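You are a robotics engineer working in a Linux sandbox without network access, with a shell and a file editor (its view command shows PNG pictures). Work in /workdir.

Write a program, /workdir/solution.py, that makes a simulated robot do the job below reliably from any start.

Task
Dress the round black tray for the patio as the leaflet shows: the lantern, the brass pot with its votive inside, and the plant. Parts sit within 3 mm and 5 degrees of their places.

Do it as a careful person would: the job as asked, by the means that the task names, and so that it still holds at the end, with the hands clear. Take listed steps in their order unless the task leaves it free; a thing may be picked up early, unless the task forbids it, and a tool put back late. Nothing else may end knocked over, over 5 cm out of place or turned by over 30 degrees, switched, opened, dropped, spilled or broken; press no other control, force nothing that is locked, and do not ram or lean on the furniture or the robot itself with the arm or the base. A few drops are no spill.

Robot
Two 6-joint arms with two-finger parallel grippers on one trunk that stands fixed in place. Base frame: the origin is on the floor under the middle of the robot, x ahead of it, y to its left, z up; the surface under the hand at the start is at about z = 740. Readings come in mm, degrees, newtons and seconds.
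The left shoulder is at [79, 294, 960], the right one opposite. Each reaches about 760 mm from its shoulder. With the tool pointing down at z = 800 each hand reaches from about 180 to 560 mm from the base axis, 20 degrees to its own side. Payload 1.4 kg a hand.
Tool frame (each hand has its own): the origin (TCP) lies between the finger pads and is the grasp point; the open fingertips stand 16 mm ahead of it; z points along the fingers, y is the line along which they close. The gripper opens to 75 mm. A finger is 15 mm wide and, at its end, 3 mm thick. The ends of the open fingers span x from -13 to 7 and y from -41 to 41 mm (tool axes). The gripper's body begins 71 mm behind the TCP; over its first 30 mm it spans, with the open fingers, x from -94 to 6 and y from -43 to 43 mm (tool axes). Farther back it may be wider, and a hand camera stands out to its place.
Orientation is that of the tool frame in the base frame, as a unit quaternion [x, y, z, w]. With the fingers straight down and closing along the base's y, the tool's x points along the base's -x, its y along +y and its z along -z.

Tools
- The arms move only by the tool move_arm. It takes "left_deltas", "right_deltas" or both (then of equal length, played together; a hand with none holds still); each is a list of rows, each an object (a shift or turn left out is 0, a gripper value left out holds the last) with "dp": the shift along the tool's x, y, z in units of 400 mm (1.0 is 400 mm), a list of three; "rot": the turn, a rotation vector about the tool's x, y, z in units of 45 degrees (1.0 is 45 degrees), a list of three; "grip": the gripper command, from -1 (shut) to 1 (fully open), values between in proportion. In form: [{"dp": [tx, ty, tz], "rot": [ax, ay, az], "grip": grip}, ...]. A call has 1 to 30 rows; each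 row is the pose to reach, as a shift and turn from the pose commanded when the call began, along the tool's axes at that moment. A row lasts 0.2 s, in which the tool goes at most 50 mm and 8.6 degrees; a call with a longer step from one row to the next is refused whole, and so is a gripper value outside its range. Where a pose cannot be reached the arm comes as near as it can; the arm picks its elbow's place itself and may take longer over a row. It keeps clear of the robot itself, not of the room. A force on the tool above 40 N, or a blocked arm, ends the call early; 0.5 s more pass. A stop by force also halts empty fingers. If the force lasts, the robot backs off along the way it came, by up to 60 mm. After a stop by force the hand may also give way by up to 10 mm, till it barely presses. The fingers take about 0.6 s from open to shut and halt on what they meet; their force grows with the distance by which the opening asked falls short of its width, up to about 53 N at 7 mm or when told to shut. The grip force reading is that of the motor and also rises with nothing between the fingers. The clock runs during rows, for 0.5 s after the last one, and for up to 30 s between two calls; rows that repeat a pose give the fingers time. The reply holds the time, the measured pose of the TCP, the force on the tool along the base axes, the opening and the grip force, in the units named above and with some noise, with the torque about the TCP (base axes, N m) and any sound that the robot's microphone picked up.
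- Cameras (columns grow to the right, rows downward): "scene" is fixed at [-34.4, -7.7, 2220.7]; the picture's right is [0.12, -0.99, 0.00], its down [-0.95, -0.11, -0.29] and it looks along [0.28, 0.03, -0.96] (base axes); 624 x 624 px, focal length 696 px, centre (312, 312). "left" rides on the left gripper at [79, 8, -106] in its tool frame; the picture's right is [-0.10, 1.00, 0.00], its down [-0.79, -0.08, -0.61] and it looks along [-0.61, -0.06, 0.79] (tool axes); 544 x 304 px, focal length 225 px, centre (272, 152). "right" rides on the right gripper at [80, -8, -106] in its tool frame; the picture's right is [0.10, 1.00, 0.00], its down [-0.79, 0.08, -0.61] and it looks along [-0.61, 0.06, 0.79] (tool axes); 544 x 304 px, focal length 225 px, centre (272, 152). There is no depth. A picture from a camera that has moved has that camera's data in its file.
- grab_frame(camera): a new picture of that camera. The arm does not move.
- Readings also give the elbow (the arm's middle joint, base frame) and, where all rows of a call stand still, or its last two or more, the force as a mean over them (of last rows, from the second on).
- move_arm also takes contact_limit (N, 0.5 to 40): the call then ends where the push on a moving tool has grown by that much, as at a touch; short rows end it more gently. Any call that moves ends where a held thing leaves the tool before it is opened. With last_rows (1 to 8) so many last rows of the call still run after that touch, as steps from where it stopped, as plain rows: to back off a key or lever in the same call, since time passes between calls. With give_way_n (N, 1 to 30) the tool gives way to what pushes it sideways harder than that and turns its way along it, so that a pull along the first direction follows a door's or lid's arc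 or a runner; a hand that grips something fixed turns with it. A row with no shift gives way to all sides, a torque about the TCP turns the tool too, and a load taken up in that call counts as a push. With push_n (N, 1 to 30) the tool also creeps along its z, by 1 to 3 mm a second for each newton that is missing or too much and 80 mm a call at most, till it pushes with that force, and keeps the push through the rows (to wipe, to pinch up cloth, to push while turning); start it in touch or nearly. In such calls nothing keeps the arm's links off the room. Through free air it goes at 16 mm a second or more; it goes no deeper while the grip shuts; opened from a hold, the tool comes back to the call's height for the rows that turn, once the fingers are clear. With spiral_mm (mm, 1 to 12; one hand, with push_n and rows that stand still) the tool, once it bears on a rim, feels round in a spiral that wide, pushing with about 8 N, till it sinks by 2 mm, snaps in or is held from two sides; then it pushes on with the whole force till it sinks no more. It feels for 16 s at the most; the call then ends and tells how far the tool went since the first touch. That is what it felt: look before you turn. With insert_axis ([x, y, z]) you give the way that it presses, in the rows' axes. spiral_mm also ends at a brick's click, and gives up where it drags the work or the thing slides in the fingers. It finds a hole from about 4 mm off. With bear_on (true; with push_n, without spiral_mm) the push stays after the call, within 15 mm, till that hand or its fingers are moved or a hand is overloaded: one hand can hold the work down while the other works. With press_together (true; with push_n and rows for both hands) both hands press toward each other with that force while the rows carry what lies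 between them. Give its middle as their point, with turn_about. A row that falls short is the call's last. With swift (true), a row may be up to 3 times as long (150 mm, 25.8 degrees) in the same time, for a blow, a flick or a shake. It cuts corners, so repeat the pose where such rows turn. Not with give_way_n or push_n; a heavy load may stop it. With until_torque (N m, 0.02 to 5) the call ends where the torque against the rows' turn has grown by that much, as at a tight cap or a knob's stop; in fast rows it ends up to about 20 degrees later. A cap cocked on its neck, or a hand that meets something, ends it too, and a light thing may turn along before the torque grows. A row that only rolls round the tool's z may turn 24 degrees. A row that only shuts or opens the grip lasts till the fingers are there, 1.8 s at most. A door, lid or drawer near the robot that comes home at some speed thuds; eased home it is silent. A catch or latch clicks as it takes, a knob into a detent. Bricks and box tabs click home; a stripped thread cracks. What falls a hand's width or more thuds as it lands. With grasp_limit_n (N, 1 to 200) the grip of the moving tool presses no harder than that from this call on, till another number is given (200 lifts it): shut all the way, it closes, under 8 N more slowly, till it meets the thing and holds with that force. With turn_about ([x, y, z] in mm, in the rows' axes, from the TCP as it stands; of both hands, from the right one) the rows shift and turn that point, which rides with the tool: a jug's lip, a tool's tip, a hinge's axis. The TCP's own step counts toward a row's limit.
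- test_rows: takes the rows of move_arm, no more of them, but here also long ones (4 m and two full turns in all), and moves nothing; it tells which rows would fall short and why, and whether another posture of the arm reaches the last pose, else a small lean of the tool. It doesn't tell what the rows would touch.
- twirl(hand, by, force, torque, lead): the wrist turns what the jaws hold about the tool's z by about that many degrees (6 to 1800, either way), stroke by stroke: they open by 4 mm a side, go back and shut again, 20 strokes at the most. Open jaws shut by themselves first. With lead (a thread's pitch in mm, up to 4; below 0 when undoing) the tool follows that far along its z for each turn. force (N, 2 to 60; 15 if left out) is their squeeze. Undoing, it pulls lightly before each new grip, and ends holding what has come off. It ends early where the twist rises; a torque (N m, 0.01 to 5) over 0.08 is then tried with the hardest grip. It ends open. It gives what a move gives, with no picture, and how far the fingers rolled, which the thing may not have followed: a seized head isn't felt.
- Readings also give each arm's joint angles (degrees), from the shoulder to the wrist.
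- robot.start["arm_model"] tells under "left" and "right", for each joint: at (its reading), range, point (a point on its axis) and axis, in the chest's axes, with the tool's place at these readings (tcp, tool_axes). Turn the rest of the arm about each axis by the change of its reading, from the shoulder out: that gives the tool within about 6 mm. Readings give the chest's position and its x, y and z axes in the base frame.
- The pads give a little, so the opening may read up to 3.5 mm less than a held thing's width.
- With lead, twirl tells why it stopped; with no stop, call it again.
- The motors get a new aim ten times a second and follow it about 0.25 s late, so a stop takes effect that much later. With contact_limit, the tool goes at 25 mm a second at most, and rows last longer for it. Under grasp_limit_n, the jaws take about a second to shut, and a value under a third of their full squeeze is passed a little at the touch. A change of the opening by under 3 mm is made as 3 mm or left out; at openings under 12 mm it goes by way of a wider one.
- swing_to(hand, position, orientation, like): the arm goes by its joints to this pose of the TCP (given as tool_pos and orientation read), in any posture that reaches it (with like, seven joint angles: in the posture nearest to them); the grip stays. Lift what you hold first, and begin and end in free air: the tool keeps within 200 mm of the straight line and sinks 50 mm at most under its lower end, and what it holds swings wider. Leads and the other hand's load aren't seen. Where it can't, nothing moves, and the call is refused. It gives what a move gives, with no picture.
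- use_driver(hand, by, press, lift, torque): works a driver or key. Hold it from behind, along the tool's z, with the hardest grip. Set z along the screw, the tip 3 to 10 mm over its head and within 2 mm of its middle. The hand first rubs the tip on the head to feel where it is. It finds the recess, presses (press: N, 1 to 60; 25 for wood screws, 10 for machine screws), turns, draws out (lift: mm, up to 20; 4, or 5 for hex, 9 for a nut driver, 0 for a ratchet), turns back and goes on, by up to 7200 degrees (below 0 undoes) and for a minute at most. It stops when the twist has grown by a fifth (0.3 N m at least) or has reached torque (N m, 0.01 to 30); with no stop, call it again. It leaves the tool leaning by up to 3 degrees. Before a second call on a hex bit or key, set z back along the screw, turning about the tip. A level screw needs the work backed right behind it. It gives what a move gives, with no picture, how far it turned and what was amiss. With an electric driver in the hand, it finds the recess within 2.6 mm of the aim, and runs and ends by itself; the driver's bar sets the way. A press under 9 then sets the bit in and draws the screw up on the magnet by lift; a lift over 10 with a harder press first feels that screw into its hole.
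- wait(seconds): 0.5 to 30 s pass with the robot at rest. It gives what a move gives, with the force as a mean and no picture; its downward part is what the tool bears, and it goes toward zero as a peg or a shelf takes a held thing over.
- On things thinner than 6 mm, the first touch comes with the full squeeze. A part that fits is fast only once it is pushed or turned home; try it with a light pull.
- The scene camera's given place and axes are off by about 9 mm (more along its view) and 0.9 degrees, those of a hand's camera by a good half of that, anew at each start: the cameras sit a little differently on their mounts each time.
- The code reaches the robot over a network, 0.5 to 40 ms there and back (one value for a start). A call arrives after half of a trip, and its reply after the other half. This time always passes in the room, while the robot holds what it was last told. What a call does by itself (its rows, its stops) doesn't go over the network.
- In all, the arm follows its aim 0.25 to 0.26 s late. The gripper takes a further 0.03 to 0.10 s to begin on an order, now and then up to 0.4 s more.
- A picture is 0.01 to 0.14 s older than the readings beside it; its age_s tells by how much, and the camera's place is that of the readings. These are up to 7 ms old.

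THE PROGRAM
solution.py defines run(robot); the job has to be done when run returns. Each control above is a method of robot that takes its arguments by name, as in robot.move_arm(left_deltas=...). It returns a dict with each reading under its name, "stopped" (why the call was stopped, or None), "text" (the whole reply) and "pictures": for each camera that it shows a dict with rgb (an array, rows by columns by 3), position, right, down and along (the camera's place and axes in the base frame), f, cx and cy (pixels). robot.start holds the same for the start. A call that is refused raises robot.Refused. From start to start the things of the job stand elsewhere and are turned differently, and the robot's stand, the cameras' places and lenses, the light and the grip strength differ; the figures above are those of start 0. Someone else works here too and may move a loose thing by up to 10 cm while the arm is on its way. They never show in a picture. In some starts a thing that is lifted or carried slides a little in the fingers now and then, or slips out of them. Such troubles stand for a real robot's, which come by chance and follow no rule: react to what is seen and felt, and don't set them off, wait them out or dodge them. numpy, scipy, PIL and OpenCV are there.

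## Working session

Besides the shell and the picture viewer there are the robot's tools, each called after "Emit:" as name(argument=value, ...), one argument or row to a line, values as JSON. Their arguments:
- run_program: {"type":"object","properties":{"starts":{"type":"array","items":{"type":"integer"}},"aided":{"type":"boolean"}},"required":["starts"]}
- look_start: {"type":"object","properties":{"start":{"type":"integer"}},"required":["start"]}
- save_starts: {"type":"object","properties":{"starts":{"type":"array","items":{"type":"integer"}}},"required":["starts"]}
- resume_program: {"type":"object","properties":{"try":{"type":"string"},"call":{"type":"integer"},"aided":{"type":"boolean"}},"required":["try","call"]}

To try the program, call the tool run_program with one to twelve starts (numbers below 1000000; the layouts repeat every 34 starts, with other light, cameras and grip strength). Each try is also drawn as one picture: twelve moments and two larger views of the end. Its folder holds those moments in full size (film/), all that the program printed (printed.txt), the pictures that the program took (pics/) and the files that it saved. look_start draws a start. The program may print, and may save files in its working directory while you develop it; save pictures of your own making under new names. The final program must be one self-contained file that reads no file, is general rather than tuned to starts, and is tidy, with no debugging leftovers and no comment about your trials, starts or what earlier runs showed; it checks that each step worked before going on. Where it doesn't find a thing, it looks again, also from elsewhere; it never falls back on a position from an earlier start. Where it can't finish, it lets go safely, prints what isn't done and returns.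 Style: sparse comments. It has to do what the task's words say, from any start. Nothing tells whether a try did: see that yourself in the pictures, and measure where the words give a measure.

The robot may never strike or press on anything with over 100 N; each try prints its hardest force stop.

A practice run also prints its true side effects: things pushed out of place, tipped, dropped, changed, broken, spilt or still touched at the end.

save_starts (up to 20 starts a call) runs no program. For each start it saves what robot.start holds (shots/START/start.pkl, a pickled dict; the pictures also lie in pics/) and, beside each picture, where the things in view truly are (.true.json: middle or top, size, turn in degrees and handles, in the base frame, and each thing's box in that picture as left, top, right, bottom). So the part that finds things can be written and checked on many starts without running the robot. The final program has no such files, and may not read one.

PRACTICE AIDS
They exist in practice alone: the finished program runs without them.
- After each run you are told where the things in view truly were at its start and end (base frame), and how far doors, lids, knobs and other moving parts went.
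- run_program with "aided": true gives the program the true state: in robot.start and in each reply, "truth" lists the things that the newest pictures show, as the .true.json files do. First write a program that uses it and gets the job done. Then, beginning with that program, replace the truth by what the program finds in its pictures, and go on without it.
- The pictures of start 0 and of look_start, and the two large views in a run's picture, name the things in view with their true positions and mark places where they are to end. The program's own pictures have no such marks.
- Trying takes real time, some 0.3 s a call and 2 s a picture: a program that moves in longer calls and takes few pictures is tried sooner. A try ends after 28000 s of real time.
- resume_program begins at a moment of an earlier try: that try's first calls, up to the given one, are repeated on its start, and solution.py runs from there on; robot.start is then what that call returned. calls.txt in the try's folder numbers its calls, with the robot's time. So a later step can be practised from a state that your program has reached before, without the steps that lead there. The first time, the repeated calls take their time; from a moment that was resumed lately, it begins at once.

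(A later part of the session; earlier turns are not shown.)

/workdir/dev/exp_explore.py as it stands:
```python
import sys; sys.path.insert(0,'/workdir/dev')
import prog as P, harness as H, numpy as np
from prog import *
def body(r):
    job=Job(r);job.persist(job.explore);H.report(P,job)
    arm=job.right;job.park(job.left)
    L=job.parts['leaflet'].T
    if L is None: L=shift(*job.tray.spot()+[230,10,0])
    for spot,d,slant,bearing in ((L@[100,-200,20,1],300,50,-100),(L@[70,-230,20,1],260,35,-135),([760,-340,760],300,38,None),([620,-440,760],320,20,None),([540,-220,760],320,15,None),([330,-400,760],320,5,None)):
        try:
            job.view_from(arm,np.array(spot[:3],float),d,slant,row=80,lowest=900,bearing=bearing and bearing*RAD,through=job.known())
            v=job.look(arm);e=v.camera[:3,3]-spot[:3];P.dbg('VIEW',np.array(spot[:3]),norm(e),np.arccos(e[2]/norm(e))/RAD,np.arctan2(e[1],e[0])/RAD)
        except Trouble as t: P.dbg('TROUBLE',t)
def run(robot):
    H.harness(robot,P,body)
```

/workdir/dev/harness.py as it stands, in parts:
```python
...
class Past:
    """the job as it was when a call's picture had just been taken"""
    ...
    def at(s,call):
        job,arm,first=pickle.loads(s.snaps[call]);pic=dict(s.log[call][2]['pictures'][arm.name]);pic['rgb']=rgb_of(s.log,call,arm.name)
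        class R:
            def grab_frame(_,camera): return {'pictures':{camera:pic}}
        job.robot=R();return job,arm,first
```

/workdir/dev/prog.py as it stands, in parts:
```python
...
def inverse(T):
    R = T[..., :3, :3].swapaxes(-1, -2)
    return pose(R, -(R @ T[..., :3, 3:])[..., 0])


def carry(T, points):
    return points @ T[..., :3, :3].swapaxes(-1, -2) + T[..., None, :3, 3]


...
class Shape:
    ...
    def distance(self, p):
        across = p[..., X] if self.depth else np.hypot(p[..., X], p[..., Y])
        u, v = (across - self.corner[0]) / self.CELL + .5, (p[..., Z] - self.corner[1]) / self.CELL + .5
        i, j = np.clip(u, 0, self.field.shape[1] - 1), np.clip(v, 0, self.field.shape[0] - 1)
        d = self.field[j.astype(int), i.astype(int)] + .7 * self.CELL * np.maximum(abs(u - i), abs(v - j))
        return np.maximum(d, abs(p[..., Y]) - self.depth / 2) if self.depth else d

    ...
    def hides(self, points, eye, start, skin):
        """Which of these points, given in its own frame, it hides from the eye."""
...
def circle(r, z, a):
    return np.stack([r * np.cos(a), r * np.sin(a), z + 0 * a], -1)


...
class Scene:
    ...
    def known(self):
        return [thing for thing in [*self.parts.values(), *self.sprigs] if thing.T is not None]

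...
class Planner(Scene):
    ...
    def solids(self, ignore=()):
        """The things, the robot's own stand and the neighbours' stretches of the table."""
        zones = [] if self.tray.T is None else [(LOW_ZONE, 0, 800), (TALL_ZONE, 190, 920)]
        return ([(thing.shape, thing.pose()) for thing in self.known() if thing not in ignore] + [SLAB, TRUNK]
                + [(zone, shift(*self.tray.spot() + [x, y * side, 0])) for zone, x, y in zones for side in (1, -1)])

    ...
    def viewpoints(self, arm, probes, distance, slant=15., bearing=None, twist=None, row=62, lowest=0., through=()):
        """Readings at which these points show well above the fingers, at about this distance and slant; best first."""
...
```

Emit:
run_program(
  starts=[3,4,5,6,8,9,10,12,14,21,23,33],
  aided=true,
)

```text
start 3: the program ran to its end; ended at 121 s after 47 calls; force stops 0; side effects: none; picture: runs/019_start3/film.png
truly, at the start (base frame, mm): round tray middle [431.0, 102.0, 750.0], turned -91.0 degrees; lantern base middle [423.0, 347.0, 754.0], turned -91.0 degrees; battery candle middle [538.0, 384.0, 785.0], turned -35.0 degrees; lattice sleeve middle [488.0, 506.0, 815.0], turned -89.0 degrees; lantern lid middle [315.0, 521.0, 761.0], turned -94.0 degrees; brass pot middle [326.0, -154.0, 771.0], turned -113.0 degrees; scented votive middle [649.0, 435.0, 762.0], turned 28.0 degrees; pot lid middle [312.0, -298.0, 762.0], turned -82.0 degrees; round planter middle [493.0, -151.0, 789.0], turned 109.0 degrees; boxwood sprig middle [773.0, -304.0, 763.0], turned 23.0 degrees; boxwood sprig middle [671.0, -107.0, 765.0], turned 164.0 degrees; boxwood sprig middle [468.0, -412.0, 762.0], turned -97.0 degrees; boxwood sprig middle [326.0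, -405.0, 762.0], turned -15.0 degrees; face panel middle [380.0, -570.0, 756.0], turned -90.0 degrees; panel rest middle [380.0, -570.0, 746.0], turned -90.0 degrees; sprig block middle [510.0, -310.0, 760.0], turned -90.0 degrees
truly, at the end (base frame, mm): round tray middle [431.0, 102.0, 750.0], turned -91.0 degrees; lantern base middle [423.0, 347.0, 754.0], turned -91.0 degrees; battery candle middle [538.0, 384.0, 785.0], turned -35.0 degrees; lattice sleeve middle [488.0, 506.0, 815.0], turned -89.0 degrees; lantern lid middle [315.0, 521.0, 761.0], turned -94.0 degrees; brass pot middle [326.0, -154.0, 771.0], turned -113.0 degrees; scented votive middle [649.0, 435.0, 762.0], turned 28.0 degrees; pot lid middle [312.0, -298.0, 762.0], turned -82.0 degrees; round planter middle [493.0, -151.0, 789.0], turned 109.0 degrees; boxwood sprig middle [773.0, -304.0, 763.0], turned 23.0 degrees; boxwood sprig middle [671.0, -107.0, 765.0], turned 164.0 degrees; boxwood sprig middle [468.0, -412.0, 762.0], turned -97.0 degrees; boxwood sprig middle [326.0, -405.0, 762.0], turned -15.0 degrees; sprig block middle [510.0, -310.0, 760.0], turned -90.0 degrees; face panel middle [380.0, -570.0, 756.0], turned -90.0 degrees; panel rest middle [380.0, -570.0, 746.0], turned -90.0 degrees

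start 4: the program ran to its end; ended at 120 s after 48 calls; force stops 0; side effects: none; picture: runs/019_start4/film.png
truly, at the start (base frame, mm): round tray middle [474.0, -41.0, 750.0], turned -95.0 degrees; lantern base middle [351.0, 216.0, 754.0], turned 90.0 degrees; battery candle middle [460.0, 206.0, 785.0], turned 110.0 degrees; lattice sleeve middle [662.0, 261.0, 815.0], turned -117.0 degrees; lantern lid middle [365.0, 397.0, 761.0], turned -104.0 degrees; brass pot middle [301.0, -309.0, 771.0], turned -88.0 degrees; scented votive middle [491.0, 280.0, 762.0], turned 133.0 degrees; pot lid middle [332.0, -474.0, 762.0], turned 18.0 degrees; round planter middle [490.0, -305.0, 789.0], turned -87.0 degrees; boxwood sprig middle [515.0, -485.0, 803.0], turned -47.0 degrees; boxwood sprig middle [632.0, -304.0, 762.0], turned -153.0 degrees; boxwood sprig middle [690.0, -458.0, 763.0], turned 174.0 degrees; boxwood sprig middle [628.0, -519.0, 763.0], turned -17.0 degrees; sprig block middle [507.0, -465.0, 760.0], turned -86.0 degrees
truly, at the end (base frame, mm): round tray middle [474.0, -41.0, 750.0], turned -95.0 degrees; lantern base middle [351.0, 216.0, 754.0], turned 90.0 degrees; battery candle middle [460.0, 206.0, 785.0], turned 110.0 degrees; lattice sleeve middle [662.0, 261.0, 815.0], turned -117.0 degrees; lantern lid middle [365.0, 397.0, 761.0], turned -104.0 degrees; brass pot middle [301.0, -309.0, 771.0], turned -88.0 degrees; scented votive middle [491.0, 280.0, 762.0], turned 133.0 degrees; pot lid middle [332.0, -474.0, 762.0], turned 18.0 degrees; round planter middle [490.0, -305.0, 789.0], turned -87.0 degrees; boxwood sprig middle [515.0, -485.0, 803.0], turned -47.0 degrees; boxwood sprig middle [632.0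, -304.0, 762.0], turned -153.0 degrees; boxwood sprig middle [690.0, -458.0, 763.0], turned 174.0 degrees; boxwood sprig middle [628.0, -519.0, 763.0], turned -17.0 degrees; sprig block middle [507.0, -465.0, 760.0], turned -86.0 degrees; face panel middle [380.0, -720.0, 756.0], turned -90.0 degrees; time plate middle [420.0, 595.0, 758.0], turned -90.0 degrees

start 5: the program ran to its end; ended at 119 s after 46 calls; force stops 0; side effects: none; picture: runs/019_start5/film.png
truly, at the start (base frame, mm): round tray middle [433.0, 91.0, 750.0], turned -90.0 degrees; lantern base middle [356.0, 339.0, 754.0], turned -94.0 degrees; battery candle middle [496.0, 315.0, 785.0], turned -86.0 degrees; lattice sleeve middle [576.0, 528.0, 815.0], turned 129.0 degrees; lantern lid middle [351.0, 501.0, 761.0], turned -75.0 degrees; brass pot middle [367.0, -156.0, 771.0], turned 106.0 degrees; scented votive middle [565.0, 300.0, 762.0], turned 104.0 degrees; pot lid middle [349.0, -294.0, 762.0], turned -90.0 degrees; round planter middle [505.0, -160.0, 789.0], turned -90.0 degrees; boxwood sprig middle [743.0, -167.0, 762.0], turned 40.0 degrees; boxwood sprig middle [664.0, -319.0, 762.0], turned -68.0 degrees; boxwood sprig middle [361.0, -408.0, 762.0], turned 43.0 degrees; boxwood sprig middle [612.0, -155.0, 762.0], turned 4.0 degrees; sprig block middle [510.0, -310.0, 760.0], turned -90.0 degrees
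truly, at the end (base frame, mm): round tray middle [433.0, 91.0, 750.0], turned -90.0 degrees; lantern base middle [356.0, 339.0, 754.0], turned -94.0 degrees; battery candle middle [496.0, 315.0, 785.0], turned -86.0 degrees; lattice sleeve middle [576.0, 528.0, 815.0], turned 129.0 degrees; lantern lid middle [351.0, 501.0, 761.0], turned -75.0 degrees; brass pot middle [367.0, -156.0, 771.0], turned 106.0 degrees; scented votive middle [565.0, 300.0, 762.0], turned 104.0 degrees; pot lid middle [349.0, -294.0, 762.0], turned -90.0 degrees; round planter middle [505.0, -160.0, 789.0], turned -90.0 degrees; boxwood sprig middle [743.0, -167.0, 762.0], turned 40.0 degrees; boxwood sprig middle [664.0, -319.0, 762.0], turned -68.0 degrees; boxwood sprig middle [361.0, -408.0, 762.0], turned 43.0 degrees; boxwood sprig middle [612.0, -155.0, 762.0], turned 4.0 degrees; sprig block middle [510.0, -310.0, 760.0], turned -90.0 degrees; face panel middle [380.0, -570.0, 756.0], turned -90.0 degrees; panel rest middle [380.0, -570.0, 746.0], turned -90.0 degrees

start 6: the program ran to its end; ended at 122 s after 48 calls; force stops 0; side effects: none; picture: runs/019_start6/film.png
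truly, at the start (base frame, mm): round tray middle [351.0, 7.0, 750.0], turned -88.0 degrees; lantern base middle [275.0, 256.0, 754.0], turned -92.0 degrees; battery candle middle [359.0, 456.0, 785.0], turned -98.0 degrees; lattice sleeve middle [425.0, 356.0, 815.0], turned -91.0 degrees; lantern lid middle [219.0, 402.0, 761.0], turned -99.0 degrees; brass pot middle [215.0, -257.0, 771.0], turned -107.0 degrees; scented votive middle [541.0, 225.0, 762.0], turned -168.0 degrees; pot lid middle [253.0, -406.0, 762.0], turned -93.0 degrees; round planter middle [416.0, -257.0, 789.0], turned -30.0 degrees; boxwood sprig middle [300.0, -510.0, 762.0], turned 46.0 degrees; boxwood sprig middle [518.0, -344.0, 763.0], turned 51.0 degrees; boxwood sprig middle [230.0, -521.0, 762.0], turned -149.0 degrees; boxwood sprig middle [570.0, -478.0, 762.0], turned 104.0 degrees; sprig block middle [410.0, -410.0, 760.0], turned -90.0 degrees; day plate middle [385.0, 620.0, 758.0], turned -90.0 degrees; time plate middle [320.0, 645.0, 758.0], turned -90.0 degrees
truly, at the end (base frame, mm): round tray middle [351.0, 7.0, 750.0], turned -88.0 degrees; lantern base middle [275.0, 256.0, 754.0], turned -92.0 degrees; battery candle middle [359.0, 456.0, 785.0], turned -98.0 degrees; lattice sleeve middle [425.0, 356.0, 815.0], turned -91.0 degrees; lantern lid middle [219.0, 402.0, 761.0], turned -99.0 degrees; brass pot middle [215.0, -257.0, 771.0], turned -107.0 degrees; scented votive middle [541.0, 225.0, 762.0], turned -168.0 degrees; pot lid middle [253.0, -406.0, 762.0], turned -93.0 degrees; round planter middle [416.0, -257.0, 789.0], turned -30.0 degrees; boxwood sprig middle [300.0, -510.0, 762.0], turned 46.0 degrees; boxwood sprig middle [518.0, -344.0,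 763.0], turned 51.0 degrees; boxwood sprig middle [230.0, -521.0, 762.0], turned -149.0 degrees; boxwood sprig middle [570.0, -478.0, 762.0], turned 104.0 degrees; sprig block middle [410.0, -410.0, 760.0], turned -90.0 degrees; time plate middle [320.0, 645.0, 758.0], turned -90.0 degrees; tray leaflet middle [641.0, -143.0, 873.0], turned -93.0 degrees

start 8: the program ran to its end; ended at 122 s after 47 calls; force stops 0; side effects: none; picture: runs/019_start8/film.png
truly, at the start (base frame, mm): round tray middle [347.0, 86.0, 750.0], turned -92.0 degrees; lantern base middle [265.0, 358.0, 754.0], turned 155.0 degrees; battery candle middle [425.0, 308.0, 785.0], turned 10.0 degrees; lattice sleeve middle [447.0, 462.0, 815.0], turned -6.0 degrees; lantern lid middle [272.0, 527.0, 761.0], turned 6.0 degrees; brass pot middle [230.0, -182.0, 771.0], turned 148.0 degrees; scented votive middle [553.0, 561.0, 762.0], turned 84.0 degrees; pot lid middle [254.0, -366.0, 762.0], turned -3.0 degrees; round planter middle [405.0, -160.0, 789.0], turned -90.0 degrees; boxwood sprig middle [536.0, -118.0, 763.0], turned 27.0 degrees; boxwood sprig middle [534.0, -339.0, 762.0], turned -142.0 degrees; boxwood sprig middle [565.0, -233.0, 763.0], turned -107.0 degrees; boxwood sprig middle [390.0, -443.0, 763.0], turned -82.0 degrees; sprig block middle [404.0, -342.0, 760.0], turned -92.0 degrees; face panel middle [280.0, -570.0, 756.0], turned -90.0 degrees; panel rest middle [280.0, -570.0, 746.0], turned -90.0 degrees
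truly, at the end (base frame, mm): round tray middle [347.0, 86.0, 750.0], turned -92.0 degrees; lantern base middle [265.0, 358.0, 754.0], turned 155.0 degrees; lattice sleeve middle [447.0, 462.0, 815.0], turned -6.0 degrees; lantern lid middle [272.0, 527.0, 761.0], turned 6.0 degrees; brass pot middle [230.0, -182.0, 771.0], turned 148.0 degrees; scented votive middle [553.0, 561.0, 762.0], turned 84.0 degrees; pot lid middle [254.0, -366.0, 762.0], turned -3.0 degrees; round planter middle [405.0, -160.0, 789.0], turned -90.0 degrees; boxwood sprig middle [534.0, -339.0, 762.0], turned -142.0 degrees; boxwood sprig middle [565.0, -233.0, 763.0], turned -107.0 degrees; boxwood sprig middle [390.0, -443.0, 763.0], turned -82.0 degrees; sprig block middle [404.0, -342.0, 760.0], turned -92.0 degrees; face panel middle [280.0, -570.0, 756.0], turned -90.0 degrees; panel rest middle [280.0, -570.0, 746.0], turned -90.0 degrees; letterbox hatch middle [420.0, -570.0, 753.0], turned -90.0 degrees; time plate middle [320.0, 745.0, 758.0], turned -90.0 degrees

start 9: the program ran to its end; ended at 577 s after 272 calls; force stops 0; side effects: none; picture: runs/019_start9/film.png
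truly, at the start (base frame, mm): round tray middle [418.0, 31.0, 750.0], turned -90.0 degrees; lantern base middle [364.0, 282.0, 754.0], turned -86.0 degrees; battery candle middle [469.0, 245.0, 785.0], turned 8.0 degrees; lattice sleeve middle [668.0, 427.0, 815.0], turned -120.0 degrees; lantern lid middle [399.0, 444.0, 761.0], turned -83.0 degrees; brass pot middle [370.0, -222.0, 771.0], turned -90.0 degrees; scented votive middle [551.0, 299.0, 762.0], turned 11.0 degrees; pot lid middle [306.0, -354.0, 762.0], turned -93.0 degrees; round planter middle [501.0, -223.0, 789.0], turned -94.0 degrees; boxwood sprig middle [512.0, -451.0, 762.0], turned 78.0 degrees; boxwood sprig middle [352.0, -455.0, 762.0], turned 113.0 degrees; boxwood sprig middle [733.0, -309.0, 762.0], turned 13.0 degrees; boxwood sprig middle [648.0, -251.0, 762.0], turned -107.0 degrees; face panel middle [380.0, -620.0, 756.0], turned -90.0 degrees; panel rest middle [380.0, -620.0, 746.0], turned -90.0 degrees; letterbox hatch middle [520.0, -620.0, 753.0], turned -90.0 degrees
truly, at the end (base frame, mm): round tray middle [418.0, 31.0, 750.0], turned -90.0 degrees; lantern base middle [364.0, 282.0, 754.0], turned -86.0 degrees; battery candle middle [469.0, 245.0, 785.0], turned 8.0 degrees; lattice sleeve middle [668.0, 427.0, 815.0], turned -120.0 degrees; lantern lid middle [399.0, 444.0, 761.0], turned -83.0 degrees; brass pot middle [370.0, -222.0, 771.0], turned -90.0 degrees; scented votive middle [551.0, 299.0, 762.0], turned 11.0 degrees; pot lid middle [306.0, -354.0, 762.0], turned -93.0 degrees; round planter middle [501.0, -223.0, 789.0], turned -94.0 degrees; boxwood sprig middle [512.0, -451.0, 762.0], turned 78.0 degrees; boxwood sprig middle [352.0, -455.0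, 762.0], turned 113.0 degrees; boxwood sprig middle [733.0, -309.0, 762.0], turned 13.0 degrees; boxwood sprig middle [648.0, -251.0, 762.0], turned -107.0 degrees; sprig block middle [510.0, -360.0, 760.0], turned -90.0 degrees; time plate middle [420.0, 695.0, 758.0], turned -90.0 degrees
known())
    ~~~~~~~~~~~~~~^^^^^^^^^^^^^^^^^^^^^^^^^^^^^^^^^^^^^^^^^^^^^^^^^^^^^^^^^^^^^^^^^^^^^^^^^^^^^^^^^^^^^^^^^
  File "/workdir/dev/prog.py", line 1334, in view_from
    self.go_to_any(arm, self.viewpoints(arm, spot + circle(18, 0, np.arange(4) * np.pi / 2), distance, slant, **wishes))
    ~~~~~~~~~~~~~~^^^^^^^^^^^^^^^^^^^^^^^^^^^^^^^^^^^^^^^^^^^^^^^^^^^^^^^^^^^^^^^^^^^^^^^^^^^^^^^^^^^^^^^^^^^^^^^^^^^^^^
  File "/workdir/dev/prog.py", line 1342, in go_to_any
    raise Trouble(f'the {arm.name} camera finds no place to look from')
prog.Trouble: the right camera finds no place to look from

start 10: the program ran to its end; ended at 558 s after 264 calls; force stops 0; side effects: none; picture: runs/019_start10/film.png
truly, at the start (base frame, mm): round tray middle [464.0, -11.0, 750.0], turned -89.0 degrees; lantern base middle [399.0, 237.0, 754.0], turned 2.0 degrees; battery candle middle [572.0, 282.0, 785.0], turned 38.0 degrees; lattice sleeve middle [503.0, 423.0, 815.0], turned 55.0 degrees; lantern lid middle [336.0, 417.0, 761.0], turned -6.0 degrees; brass pot middle [307.0, -270.0, 771.0], turned -93.0 degrees; scented votive middle [579.0, 199.0, 762.0], turned -106.0 degrees; pot lid middle [363.0, -401.0, 762.0], turned -88.0 degrees; round planter middle [478.0, -264.0, 789.0], turned -91.0 degrees; boxwood sprig middle [765.0, -230.0, 762.0], turned 105.0 degrees; boxwood sprig middle [649.0, -483.0, 762.0], turned 104.0 degrees; boxwood sprig middle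 [637.0, -265.0, 762.0], turned -155.0 degrees; boxwood sprig middle [375.0, -508.0, 762.0], turned -63.0 degrees; face panel middle [380.0, -670.0, 756.0], turned -90.0 degrees; panel rest middle [380.0, -670.0, 746.0], turned -90.0 degrees; sprig block middle [510.0, -410.0, 760.0], turned -90.0 degrees
truly, at the end (base frame, mm): round tray middle [464.0, -11.0, 750.0], turned -89.0 degrees; lantern base middle [399.0, 237.0, 754.0], turned 2.0 degrees; battery candle middle [572.0, 282.0, 785.0], turned 38.0 degrees; lattice sleeve middle [503.0, 423.0, 815.0], turned 55.0 degrees; lantern lid middle [336.0, 417.0, 761.0], turned -6.0 degrees; brass pot middle [307.0, -270.0, 771.0], turned -93.0 degrees; scented votive middle [579.0, 199.0, 762.0], turned -106.0 degrees; pot lid middle [363.0, -401.0, 762.0], turned -88.0 degrees; round planter middle [478.0, -264.0, 789.0], turned -91.0 degrees; boxwood sprig middle [765.0, -230.0, 762.0], turned 105.0 degrees; boxwood sprig middle [649.0, -483.0, 762.0], turned 104.0 degrees; boxwood sprig middle [637.0, -265.0, 762.0], turned -155.0 degrees; boxwood sprig middle [375.0, -508.0, 762.0], turned -63.0 degrees; sprig block middle [510.0, -410.0, 760.0], turned -90.0 degrees; time plate middle [420.0, 645.0, 758.0], turned -90.0 degrees
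known())
    ~~~~~~~~~~~~~~^^^^^^^^^^^^^^^^^^^^^^^^^^^^^^^^^^^^^^^^^^^^^^^^^^^^^^^^^^^^^^^^^^^^^^^^^^^^^^^^^^^^^^^^^
  File "/workdir/dev/prog.py", line 1334, in view_from
    self.go_to_any(arm, self.viewpoints(arm, spot + circle(18, 0, np.arange(4) * np.pi / 2), distance, slant, **wishes))
    ~~~~~~~~~~~~~~^^^^^^^^^^^^^^^^^^^^^^^^^^^^^^^^^^^^^^^^^^^^^^^^^^^^^^^^^^^^^^^^^^^^^^^^^^^^^^^^^^^^^^^^^^^^^^^^^^^^^^
  File "/workdir/dev/prog.py", line 1342, in go_to_any
    raise Trouble(f'the {arm.name} camera finds no place to look from')
prog.Trouble: the right camera finds no place to look from

start 12: the program ran to its end; ended at 488 s after 229 calls; force stops 0; side effects: none; picture: runs/019_start12/film.png
truly, at the start (base frame, mm): round tray middle [439.0, 154.0, 750.0], turned -86.0 degrees; lantern base middle [363.0, 412.0, 754.0], turned -98.0 degrees; battery candle middle [638.0, 525.0, 785.0], turned 162.0 degrees; lattice sleeve middle [517.0, 521.0, 815.0], turned 81.0 degrees; lantern lid middle [327.0, 562.0, 761.0], turned -76.0 degrees; brass pot middle [325.0, -109.0, 771.0], turned 111.0 degrees; scented votive middle [553.0, 368.0, 762.0], turned -59.0 degrees; pot lid middle [311.0, -250.0, 762.0], turned 85.0 degrees; round planter middle [491.0, -116.0, 789.0], turned -101.0 degrees; boxwood sprig middle [699.0, -191.0, 762.0], turned -112.0 degrees; boxwood sprig middle [377.0, -375.0, 762.0], turned 69.0 degrees; boxwood sprig middle [423.0, -280.0, 762.0], turned 169.0 degrees; boxwood sprig middle [712.0, -95.0, 762.0], turned -81.0 degrees; face panel middle [380.0, -520.0, 756.0], turned -90.0 degrees; panel rest middle [380.0, -520.0, 746.0], turned -90.0 degrees; sprig block middle [510.0, -260.0, 760.0], turned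 -90.0 degrees
truly, at the end (base frame, mm): round tray middle [439.0, 154.0, 750.0], turned -86.0 degrees; lantern base middle [363.0, 412.0, 754.0], turned -98.0 degrees; battery candle middle [638.0, 525.0, 785.0], turned 162.0 degrees; lattice sleeve middle [517.0, 521.0, 815.0], turned 81.0 degrees; lantern lid middle [327.0, 562.0, 761.0], turned -76.0 degrees; brass pot middle [325.0, -109.0, 771.0], turned 111.0 degrees; scented votive middle [553.0, 368.0, 762.0], turned -59.0 degrees; pot lid middle [311.0, -250.0, 762.0], turned 85.0 degrees; round planter middle [491.0, -116.0, 789.0], turned -101.0 degrees; boxwood sprig middle [699.0, -191.0, 762.0], turned -112.0 degrees; boxwood sprig middle [377.0, -375.0, 762.0], turned 69.0 degrees; boxwood sprig middle [423.0, -280.0, 762.0], turned 169.0 degrees; boxwood sprig middle [712.0, -95.0, 762.0], turned -81.0 degrees; sprig block middle [510.0, -260.0, 760.0], turned -90.0 degrees; letterbox hatch middle [520.0, -520.0, 753.0], turned -90.0 degrees; face panel middle [380.0, -520.0, 756.0], turned -90.0 degrees
known())
    ~~~~~~~~~~~~~~^^^^^^^^^^^^^^^^^^^^^^^^^^^^^^^^^^^^^^^^^^^^^^^^^^^^^^^^^^^^^^^^^^^^^^^^^^^^^^^^^^^^^^^^^
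  File "/workdir/dev/prog.py", line 1334, in view_from
    self.go_to_any(arm, self.viewpoints(arm, spot + circle(18, 0, np.arange(4) * np.pi / 2), distance, slant, **wishes))
    ~~~~~~~~~~~~~~^^^^^^^^^^^^^^^^^^^^^^^^^^^^^^^^^^^^^^^^^^^^^^^^^^^^^^^^^^^^^^^^^^^^^^^^^^^^^^^^^^^^^^^^^^^^^^^^^^^^^^
  File "/workdir/dev/prog.py", line 1342, in go_to_any
    raise Trouble(f'the {arm.name} camera finds no place to look from')
prog.Trouble: the right camera finds no place to look from

start 14: the program ran to its end; ended at 118 s after 48 calls; force stops 0; side effects: none; picture: runs/019_start14/film.png
truly, at the start (base frame, mm): round tray middle [414.0, 1.0, 750.0], turned -2.0 degrees; lantern base middle [285.0, 253.0, 754.0], turned -88.0 degrees; battery candle middle [407.0, 310.0, 785.0], turned 27.0 degrees; lattice sleeve middle [619.0, 394.0, 815.0], turned -24.0 degrees; lantern lid middle [255.0, 411.0, 761.0], turned -89.0 degrees; brass pot middle [310.0, -253.0, 771.0], turned -82.0 degrees; scented votive middle [453.0, 223.0, 762.0], turned 149.0 degrees; pot lid middle [293.0, -404.0, 762.0], turned -95.0 degrees; round planter middle [463.0, -254.0, 789.0], turned -96.0 degrees; boxwood sprig middle [356.0, -513.0, 762.0], turned 91.0 degrees; boxwood sprig middle [703.0, -391.0, 763.0], turned 59.0 degrees; boxwood sprig middle [749.0, -158.0, 763.0], turned 152.0 degrees; boxwood sprig middle [733.0, -255.0, 762.0], turned -29.0 degrees; face panel middle [330.0, -670.0, 756.0], turned -90.0 degrees; panel rest middle [330.0, -670.0, 746.0], turned -90.0 degrees; sprig block middle [431.0, -399.0, 760.0], turned -96.0 degrees
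truly, at the end (base frame, mm): round tray middle [414.0, 1.0, 750.0], turned -2.0 degrees; lantern base middle [285.0, 253.0, 754.0], turned -88.0 degrees; battery candle middle [407.0, 310.0, 785.0], turned 27.0 degrees; lattice sleeve middle [619.0, 394.0, 815.0], turned -24.0 degrees; lantern lid middle [255.0, 411.0, 761.0], turned -89.0 degrees; brass pot middle [310.0, -253.0, 771.0], turned -82.0 degrees; scented votive middle [453.0, 223.0, 762.0], turned 149.0 degrees; pot lid middle [293.0, -404.0, 762.0], turned -95.0 degrees; round planter middle [463.0, -254.0, 789.0], turned -96.0 degrees; boxwood sprig middle [356.0, -513.0, 762.0], turned 91.0 degrees; boxwood sprig middle [703.0, -391.0, 763.0], turned 59.0 degrees; boxwood sprig middle [749.0, -158.0, 763.0], turned 152.0 degrees; boxwood sprig middle [733.0, -255.0, 762.0], turned -29.0 degrees; sprig block middle [431.0, -399.0, 760.0], turned -96.0 degrees; face panel middle [330.0, -670.0, 756.0], turned -90.0 degrees; panel rest middle [330.0, -670.0, 746.0], turned -90.0 degrees

start 21: the program ran to its end; ended at 127 s after 49 calls; force stops 0; side effects: none; picture: runs/019_start21/film.png
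truly, at the start (base frame, mm): round tray middle [445.0, 45.0, 750.0], turned -90.0 degrees; lantern base middle [378.0, 304.0, 754.0], turned -88.0 degrees; battery candle middle [532.0, 360.0, 785.0], turned -88.0 degrees; lattice sleeve middle [512.0, 475.0, 815.0], turned -81.0 degrees; lantern lid middle [359.0, 450.0, 761.0], turned -163.0 degrees; brass pot middle [343.0, -228.0, 771.0], turned 6.0 degrees; scented votive middle [663.0, 330.0, 762.0], turned 42.0 degrees; pot lid middle [310.0, -430.0, 762.0], turned 174.0 degrees; round planter middle [479.0, -211.0, 789.0], turned -94.0 degrees; boxwood sprig middle [465.0, -445.0, 762.0], turned 51.0 degrees; boxwood sprig middle [700.0, -225.0, 762.0], turned -14.0 degrees; boxwood sprig middle [753.0, -401.0, 763.0], turned 26.0 degrees; boxwood sprig middle [670.0, -452.0, 762.0], turned 16.0 degrees; face panel middle [380.0, -620.0, 756.0], turned -90.0 degrees; panel rest middle [380.0, -620.0, 746.0], turned -90.0 degrees; sprig block middle [510.0, -360.0, 760.0], turned -90.0 degrees
truly, at the end (base frame, mm): round tray middle [445.0, 45.0, 750.0], turned -90.0 degrees; lantern base middle [378.0, 304.0, 754.0], turned -88.0 degrees; battery candle middle [532.0, 360.0, 785.0], turned -88.0 degrees; lattice sleeve middle [512.0, 475.0, 815.0], turned -81.0 degrees; lantern lid middle [359.0, 450.0, 761.0], turned -163.0 degrees; brass pot middle [343.0, -228.0, 771.0], turned 6.0 degrees; scented votive middle [663.0, 330.0, 762.0], turned 42.0 degrees; pot lid middle [310.0, -430.0, 762.0], turned 174.0 degrees; round planter middle [479.0, -211.0, 789.0], turned -94.0 degrees; boxwood sprig middle [465.0, -445.0, 762.0], turned 51.0 degrees; boxwood sprig middle [700.0, -225.0, 762.0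], turned -14.0 degrees; boxwood sprig middle [753.0, -401.0, 763.0], turned 26.0 degrees; boxwood sprig middle [670.0, -452.0, 762.0], turned 16.0 degrees; sprig block middle [510.0, -360.0, 760.0], turned -90.0 degrees; face panel middle [380.0, -620.0, 756.0], turned -90.0 degrees; panel rest middle [380.0, -620.0, 746.0], turned -90.0 degrees

start 23: the program ran to its end; ended at 118 s after 47 calls; force stops 0; side effects: none; picture: runs/019_start23/film.png
truly, at the start (base frame, mm): round tray middle [463.0, 62.0, 750.0], turned -90.0 degrees; lantern base middle [364.0, 303.0, 754.0], turned -86.0 degrees; battery candle middle [544.0, 335.0, 785.0], turned -178.0 degrees; lattice sleeve middle [526.0, 452.0, 815.0], turned 117.0 degrees; lantern lid middle [373.0, 442.0, 761.0], turned -84.0 degrees; brass pot middle [341.0, -204.0, 771.0], turned -105.0 degrees; scented votive middle [474.0, 274.0, 762.0], turned 45.0 degrees; pot lid middle [325.0, -348.0, 762.0], turned -95.0 degrees; round planter middle [496.0, -187.0, 789.0], turned -93.0 degrees; boxwood sprig middle [466.0, -466.0, 762.0], turned 83.0 degrees; boxwood sprig middle [782.0, -289.0, 763.0], turned 43.0 degrees; boxwood sprig middle [354.0, -462.0, 762.0], turned -47.0 degrees; boxwood sprig middle [591.0, -344.0, 762.0], turned 169.0 degrees; face panel middle [380.0, -620.0, 756.0], turned -90.0 degrees; panel rest middle [380.0, -620.0, 746.0], turned -90.0 degrees; sprig block middle [506.0, -347.0, 760.0], turned -107.0 degrees
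truly, at the end (base frame, mm): round tray middle [463.0, 62.0, 750.0], turned -90.0 degrees; lantern base middle [364.0, 303.0, 754.0], turned -86.0 degrees; battery candle middle [544.0, 335.0, 785.0], turned -178.0 degrees; lattice sleeve middle [526.0, 452.0, 815.0], turned 117.0 degrees; lantern lid middle [373.0, 442.0, 761.0], turned -84.0 degrees; brass pot middle [341.0, -204.0, 771.0], turned -105.0 degrees; pot lid middle [325.0, -348.0, 762.0], turned -95.0 degrees; round planter middle [496.0, -187.0, 789.0], turned -93.0 degrees; boxwood sprig middle [466.0, -466.0, 762.0], turned 83.0 degrees; boxwood sprig middle [782.0, -289.0, 763.0], turned 43.0 degrees; boxwood sprig middle [354.0, -462.0, 762.0], turned -47.0 degrees; boxwood sprig middle [591.0, -344.0, 762.0], turned 169.0 degrees; sprig block middle [506.0, -347.0, 760.0], turned -107.0 degrees; face panel middle [380.0, -620.0, 756.0], turned -90.0 degrees; panel rest middle [380.0, -620.0, 746.0], turned -90.0 degrees; letterbox hatch middle [520.0, -620.0, 753.0], turned -90.0 degrees

start 33: the program ran to its end; ended at 123 s after 48 calls; force stops 0; side effects: none; picture: runs/019_start33/film.png
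truly, at the start (base frame, mm): round tray middle [443.0, 87.0, 750.0], turned -91.0 degrees; lantern base middle [293.0, 337.0, 754.0], turned -83.0 degrees; battery candle middle [598.0, 406.0, 785.0], turned -110.0 degrees; lattice sleeve middle [472.0, 511.0, 815.0], turned 79.0 degrees; lantern lid middle [278.0, 498.0, 761.0], turned -91.0 degrees; brass pot middle [283.0, -163.0, 771.0], turned -81.0 degrees; scented votive middle [424.0, 315.0, 762.0], turned 87.0 degrees; pot lid middle [266.0, -301.0, 762.0], turned -83.0 degrees; round planter middle [450.0, -167.0, 789.0], turned -90.0 degrees; boxwood sprig middle [676.0, -183.0, 762.0], turned 162.0 degrees; boxwood sprig middle [442.0, -418.0, 762.0], turned 121.0 degrees; boxwood sprig middle [420.0, -263.0, 803.0], turned 93.0 degrees; boxwood sprig middle [626.0, -139.0, 762.0], turned -44.0 degrees; face panel middle [330.0, -570.0, 756.0], turned -90.0 degrees; panel rest middle [330.0, -570.0, 746.0], turned -90.0 degrees; sprig block middle [460.0, -310.0, 760.0], turned -90.0 degrees
truly, at the end (base frame, mm): round tray middle [443.0, 87.0, 750.0], turned -91.0 degrees; lantern base middle [293.0, 337.0, 754.0], turned -83.0 degrees; battery candle middle [598.0, 406.0, 785.0], turned -110.0 degrees; lattice sleeve middle [472.0, 511.0, 815.0], turned 79.0 degrees; lantern lid middle [278.0, 498.0, 761.0], turned -91.0 degrees; brass pot middle [283.0, -163.0, 771.0], turned -81.0 degrees; scented votive middle [424.0, 315.0, 762.0], turned 87.0 degrees; pot lid middle [266.0, -301.0, 762.0], turned -83.0 degrees; round planter middle [450.0, -167.0, 789.0], turned -90.0 degrees; boxwood sprig middle [676.0, -183.0, 762.0], turned 162.0 degrees; boxwood sprig middle [442.0, -418.0,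 762.0], turned 121.0 degrees; boxwood sprig middle [420.0, -263.0, 803.0], turned 93.0 degrees; boxwood sprig middle [626.0, -139.0, 762.0], turned -44.0 degrees; sprig block middle [460.0, -310.0, 760.0], turned -90.0 degrees; face panel middle [330.0, -570.0, 756.0], turned -90.0 degrees; panel rest middle [330.0, -570.0, 746.0], turned -90.0 degrees
```

```bash
cd /workdir
for s in 3 4 5 6 8 9 10 12 14 21 23 33; do echo "== $s"; grep -E "find |TROUBLE|\] sprig|unknown" runs/019_start$s/log.txt | head -16 | sed 's/  */ /g; s/\[[0-9]*\] //' | awk '{if($1=="find"){printf "%s%s:%s ", substr($2,1,4), ($3=="False"||$4=="False")?"-NO":"", $NF} else if ($1=="sprig") printf "s:%s ", $NF; else printf "{%s} ", $0}' | cut -c1-250; echo; done
```

```text
== 3
tray:0.94 leaf:0.96 plan:0.97 slee:0.93 pot:0.86 lant:0.96 lant:0.85 pot:0.87 cand:0.92 voti:0.81 bloc:0.97 s:0.95 s:0.89 s:0.83 s:0.81 {unknown []} 

== 4
tray:0.93 leaf:0.95 plan:0.98 slee:0.95 pot:0.89 lant:0.95 lant:0.86 pot:0.89 cand:0.88 voti:0.69 bloc:0.81 s:1.02 s:1.02 s:0.93 s:0.96 {unknown []} 

== 5
tray:0.95 leaf:0.95 plan:0.96 slee:0.94 pot:0.89 lant:0.93 lant:0.9 pot:0.9 cand:0.89 voti:0.72 bloc:0.97 s:0.98 s:0.86 s:0.89 s:0.81 {unknown []} 

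== 6
tray:0.93 leaf:0.92 plan:0.98 slee:0.96 pot:0.9 lant:0.94 lant:0.9 pot:0.85 cand:0.89 voti:0.82 bloc:0.97 s:1.08 s:0.85 s:0.93 s:0.84 {unknown []} 

== 8
tray:0.94 leaf:0.96 plan:0.98 slee:0.93 pot:0.86 lant:0.96 lant:0.87 pot:0.9 cand:0.91 voti:0.68 bloc:0.98 s:1.06 s:1.02 s:0.96 s:0.95 {unknown []} 

== 9
tray:0.94 {TROUBLE the right camera finds no place to look from} {TROUBLE the right camera finds no place to look from} {TROUBLE the right camera finds no place to look from} {TROUBLE the right camera finds no place to look from} {TROUBLE the right c

== 10
tray:0.93 {TROUBLE the right camera finds no place to look from} {TROUBLE the right camera finds no place to look from} {TROUBLE the right camera finds no place to look from} {TROUBLE the right camera finds no place to look from} {TROUBLE the right c

== 12
tray:0.93 {TROUBLE the right camera finds no place to look from} {TROUBLE the right camera finds no place to look from} {TROUBLE the right camera finds no place to look from} {TROUBLE the right camera finds no place to look from} {TROUBLE the right c

== 14
tray:0.94 leaf:0.94 plan:0.98 slee:0.96 pot:0.87 lant:0.95 lant:0.9 pot:0.87 cand:0.91 voti:0.75 bloc:0.97 s:0.88 s:0.85 s:0.89 s:0.83 {unknown []} 

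== 21
tray:0.94 leaf:0.87 plan:0.98 slee:0.96 pot:0.91 lant:0.96 lant:0.86 pot:0.92 cand:0.92 voti:0.79 bloc:0.97 s:0.97 s:1.0 s:0.94 s:0.89 {unknown []} 

== 23
tray:0.94 leaf:0.96 plan:0.97 slee:0.93 pot:0.85 lant:0.95 lant:0.93 pot:0.9 cand:0.9 voti:0.72 bloc:0.97 s:0.97 s:0.91 s:0.91 s:0.89 {unknown []} 

== 33
tray:0.94 leaf:0.94 plan:0.96 slee:0.94 pot:0.82 lant:0.93 lant:0.92 pot:0.84 cand:0.91 voti:0.77 bloc:0.82 s:0.91 s:0.93 s:0.85 s:0.8 {unknown []} 
```

```bash
cd /workdir; for s in 9 10 12; do grep -B7 -m1 TROUBLE runs/019_start$s/log.txt | grep -E "go |TROU|no way" | sed 's/  */ /g' | cut -c1-150; done; for s in 3 4 5 6 8 14 21 23 33; do echo "== $s"; grep -E "REP" runs/019_start$s/log.txt | sed 's/  */ /g; s/\[[0-9]*\] REP //; s/\[ /[/g' | grep -E "tray|sprig|leaf" | cut -c1-130; done
```

```text
 [30] go right 1 [ 381.34 -409.13 1020.74] [-35.51 2.5 99.2 71.52 19.89 94.88]
 [32] go right 1 [ 383.68 -237.13 1020.74] [ -6.04 0.57 101.42 71.58 20.4 94.54]
[34] TROUBLE the right camera finds no place to look from
 [29] go right 1 [ 375.7 -412.14 1017.46] [-36.83 1.5 100.27 71.09 18.45 93.58]
 [31] go right 1 [ 380.28 -242.55 1017.46] [ -6.71 -0.9 102.79 70.97 18.87 93.9 ]
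[33] TROUBLE the right camera finds no place to look from
 [25] go right 1 [ 554.13 -108.38 992.06] [12.39 46.64 41.54 74.21 13.29 75.34]
 [27] go right 1 [ 517.84 -330.06 992.05] [-14.01 25.48 75.81 61.56 13.34 73.83]
[29] TROUBLE the right camera finds no place to look from
== 3
tray [446.37 100.33 749.73] err [15.37 -1.67 -0.27] tilt 0.05 0 yaw 0.0 -91.0
leaflet [740.24 105.36 871.89] err [16.24 -2.64 -1.11] tilt 0.11 0 yaw 0.24 -90.0
sprig [339.57 -406.58 762.83] err [13.57 -1.58 0.83] tilt 90.16 90 yaw -105.71 -15.0
sprig [480.24 -414.19 762.15] err [12.24 -2.19 0.15] tilt 90.77 90 yaw 172.77 -97.0
sprig [757.79 -269.33 788.86] err [-15.21 34.67 25.86] tilt 55.82 90 yaw 162.65 23.0
sprig [769.22 -301.79 779.61] err [-3.78 2.21 16.61] tilt 58.68 90 yaw 146.57 23.0
== 4
tray [474.23 -37.5 749.71] err [0.23 3.5 -0.29] tilt 0.04 0 yaw -0.0 -95.0
leaflet [804.65 -67.28 871.99] err [0.65 4.72 -1.01] tilt 0.03 0 yaw 1.32 -89.0
sprig [515.89 -483.46 801.57] err [0.89 1.54 -1.43] tilt 79.19 90 yaw 52.42 -47.0
sprig [631.56 -298.72 763.52] err [-0.44 5.28 1.52] tilt 89.71 90 yaw 117.48 -153.0
sprig [629.45 -515.4 764.2 ] err [1.45 3.6 1.2 ] tilt 92.92 90 yaw -104.79 -17.0
sprig [692.42 -455.66 763.4 ] err [2.42 2.34 0.4 ] tilt 87.57 90 yaw 85.08 174.0
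== 5
tray [449.07 85.9 749.74] err [16.07 -5.1 -0.26] tilt 0.04 0 yaw 0.0 -90.0
leaflet [791.63 173.54 871.95] err [17.63 -7.46 -1.05] tilt 0.05 0 yaw 10.44 -79.0
sprig [373.06 -412.03 762.68] err [12.06 -4.03 0.68] tilt 89.53 90 yaw -47.54 43.0
sprig [676.11 -325.8 762.95] err [12.11 -6.8 0.95] tilt 88.46 90 yaw -158.59 -68.0
sprig [756.8 -174. 764.04] err [13.8 -7. 2.04] tilt 90.25 90 yaw -49.27 40.0
sprig [625.9 -160.84 762.96] err [13.9 -5.84 0.96] tilt 86.61 90 yaw -87.44 4.0
== 6
tray [350.13 8.42 749.75] err [-0.87 1.42 -0.25] tilt 0.0 0 yaw 0.0 -88.0
leaflet [640.51 -140.21 871.97] err [-0.49 2.79 -1.03] tilt 0.09 0 yaw -2.49 -93.0
sprig [516.34 -342.27 766.7 ] err [-1.66 1.73 3.7 ] tilt 87.95 90 yaw 141.21 51.0
sprig [228.53 -521.09 762.4 ] err [-1.47 -0.09 0.4 ] tilt 85.62 90 yaw 119.02 -149.0
sprig [571.14 -479.26 760.72] err [1.14 -1.26 -1.28] tilt 89.99 90 yaw 13.18 104.0
sprig [308.24 -507.5 779.36] err [8.24 2.5 17.36] tilt 114.56 90 yaw -50.73 46.0
== 8
tray [357.09 85.37 749.7 ] err [10.09 -0.63 -0.3 ] tilt 0.05 0 yaw 0.0 -92.0
leaflet [686.08 188.55 871.9 ] err [10.08 -0.45 -1.1 ] tilt 0.14 0 yaw 1.68 -89.0
sprig [573.9 -233.71 763.92] err [8.9 -0.71 0.92] tilt 90.45 90 yaw 162.99 -107.0
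sprig [544.01 -339.25 764.6 ] err [10.01 -0.25 2.6 ] tilt 88.89 90 yaw 128.39 -142.0
sprig [399.88 -443.55 765.65] err [9.88 -0.55 2.65] tilt 88.34 90 yaw 8.16 -82.0
sprig [547.38 -117.05 761.45] err [11.38 0.95 -1.55] tilt 90.49 90 yaw -61.23 27.0
== 14
tray [415.92 1.99 749.71] err [1.92 0.99 -0.29] tilt 0.03 0 yaw 0.0 -2.0
leaflet [758.93 63.91 871.93] err [2.93 -1.09 -1.07] tilt 0.09 0 yaw -2.17 -92.0
sprig [681.72 -371.55 769.82] err [-21.28 19.45 6.82] tilt 67.32 90 yaw 159.04 59.0
sprig [736.57 -219.18 768.05] err [3.57 35.82 6.05] tilt 92.73 90 yaw 90.67 -29.0
sprig [733.53 -255.67 763.07] err [0.53 -0.67 1.07] tilt 88.2 90 yaw -120.06 -29.0
sprig [357.21 -512.54 764.12] err [1.21 0.46 2.12] tilt 89.93 90 yaw 0.93 91.0
== 21
tray [449.97 46.86 749.73] err [4.97 1.86 -0.27] tilt 0.02 0 yaw -0.0 -90.0
leaflet [801.19 75.51 871.92] err [6.19 -0.49 -1.08] tilt 0.09 0 yaw -0.64 -90.0
sprig [672.69 -451.23 761.9 ] err [2.69 0.77 -0.1 ] tilt 89.08 90 yaw 104.79 16.0
sprig [465.44 -444.16 761.62] err [0.44 0.84 -0.38] tilt 90.1 90 yaw -39.36 51.0
sprig [754.69 -400.93 763.97] err [1.69 0.07 0.97] tilt 88.07 90 yaw 117.52 26.0
sprig [702.69 -225.58 763.12] err [2.69 -0.58 1.12] tilt 91.14 90 yaw -102.18 -14.0
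== 23
tray [473.49 68.16 749.75] err [10.49 6.16 -0.25] tilt 0.03 0 yaw 0.0 -90.0
leaflet [767.33 97.9 871.92] err [11.33 6.9 -1.08] tilt 0.08 0 yaw 3.46 -87.0
sprig [603.35 -338.13 760.84] err [12.35 5.87 -1.16] tilt 88.87 90 yaw 79.14 169.0
sprig [364.64 -455.99 763.51] err [10.64 6.01 1.51] tilt 87.51 90 yaw -136.62 -47.0
sprig [793.03 -281.85 765.65] err [11.03 7.15 2.65] tilt 87.15 90 yaw 134.15 43.0
sprig [477.33 -459.93 762.03] err [11.33 6.07 0.03] tilt 90.45 90 yaw -6.95 83.0
== 33
tray [444.27 81.86 749.71] err [1.27 -5.14 -0.29] tilt 0.02 0 yaw 0.0 -91.0
leaflet [745.12 113.01 871.92] err [2.12 -6.99 -1.08] tilt 0.1 0 yaw -1.47 -91.0
sprig [426.82 -287.85 789.72] err [6.82 -24.85 -13.28] tilt 50.16 90 yaw 61.24 93.0
sprig [440.84 -422.44 764.38] err [-1.16 -4.44 2.38] tilt 88.5 90 yaw 30.74 121.0
sprig [623.57 -146.06 763.97] err [-2.43 -7.06 1.97] tilt 89.06 90 yaw -134.07 -44.0
sprig [474.31 -302.57 758.9 ] err [54.31 -39.57 -44.1 ] tilt 76.79 90 yaw 70.78 93.0
```

```bash
cd /workdir; cat > t46.py <<'E'
import sys,pickle,time;sys.path.insert(0,'/workdir/dev')
from prog import *
import harness as H
p=H.Past('019_start9');job,arm,first=p.at(34)
spot=np.array([270,-320,740.]);probes=spot+circle(18,0,np.arange(4)*np.pi/2)
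print(len(list(itertools.islice(job.viewpoints(arm,probes,400,0,row=75,lowest=990,through=job.known()),5))))
eye=spot+[0,0,400]
for shape,T in job.solids(job.known()): print(T[:3,3],shape.hides(carry(inverse(T),probes),(inverse(T)@np.r_[eye,1])[:3],12.,1.),shape.distance(carry(inverse(T),probes)))
E
python t46.py; python - <<'E'
import cv2,numpy as np,glob
rows=[]
for s in (3,14,33):
    f=sorted(glob.glob(f'/workdir/runs/019_start{s}/pics/*_right.png'))[-6:]
    rows.append(np.hstack([cv2.imread(x) for x in f[:3]]))
cv2.imwrite('/workdir/tmp/m.png',np.vstack(rows))
E
```

```text
0
[  0.   0. 829.] [False False False False] [123.38 110.78  98.18 110.78]
[  0.   0. 890.] [False False False False] [210.65 204.7  204.7  204.7 ]
[432.64 829.93 740.  ] [False False False False] [899.93 881.93 899.93 917.93]
[ 432.64 -770.07  740.  ] [False False False False] [200.07 218.07 200.07 182.07]
[622.64 949.93 740.  ] [False False False False] [1019.93 1001.93 1019.93 1037.93]
[ 622.64 -890.07  740.  ] [False False False False] [334.5  348.67 361.27 348.67]
```

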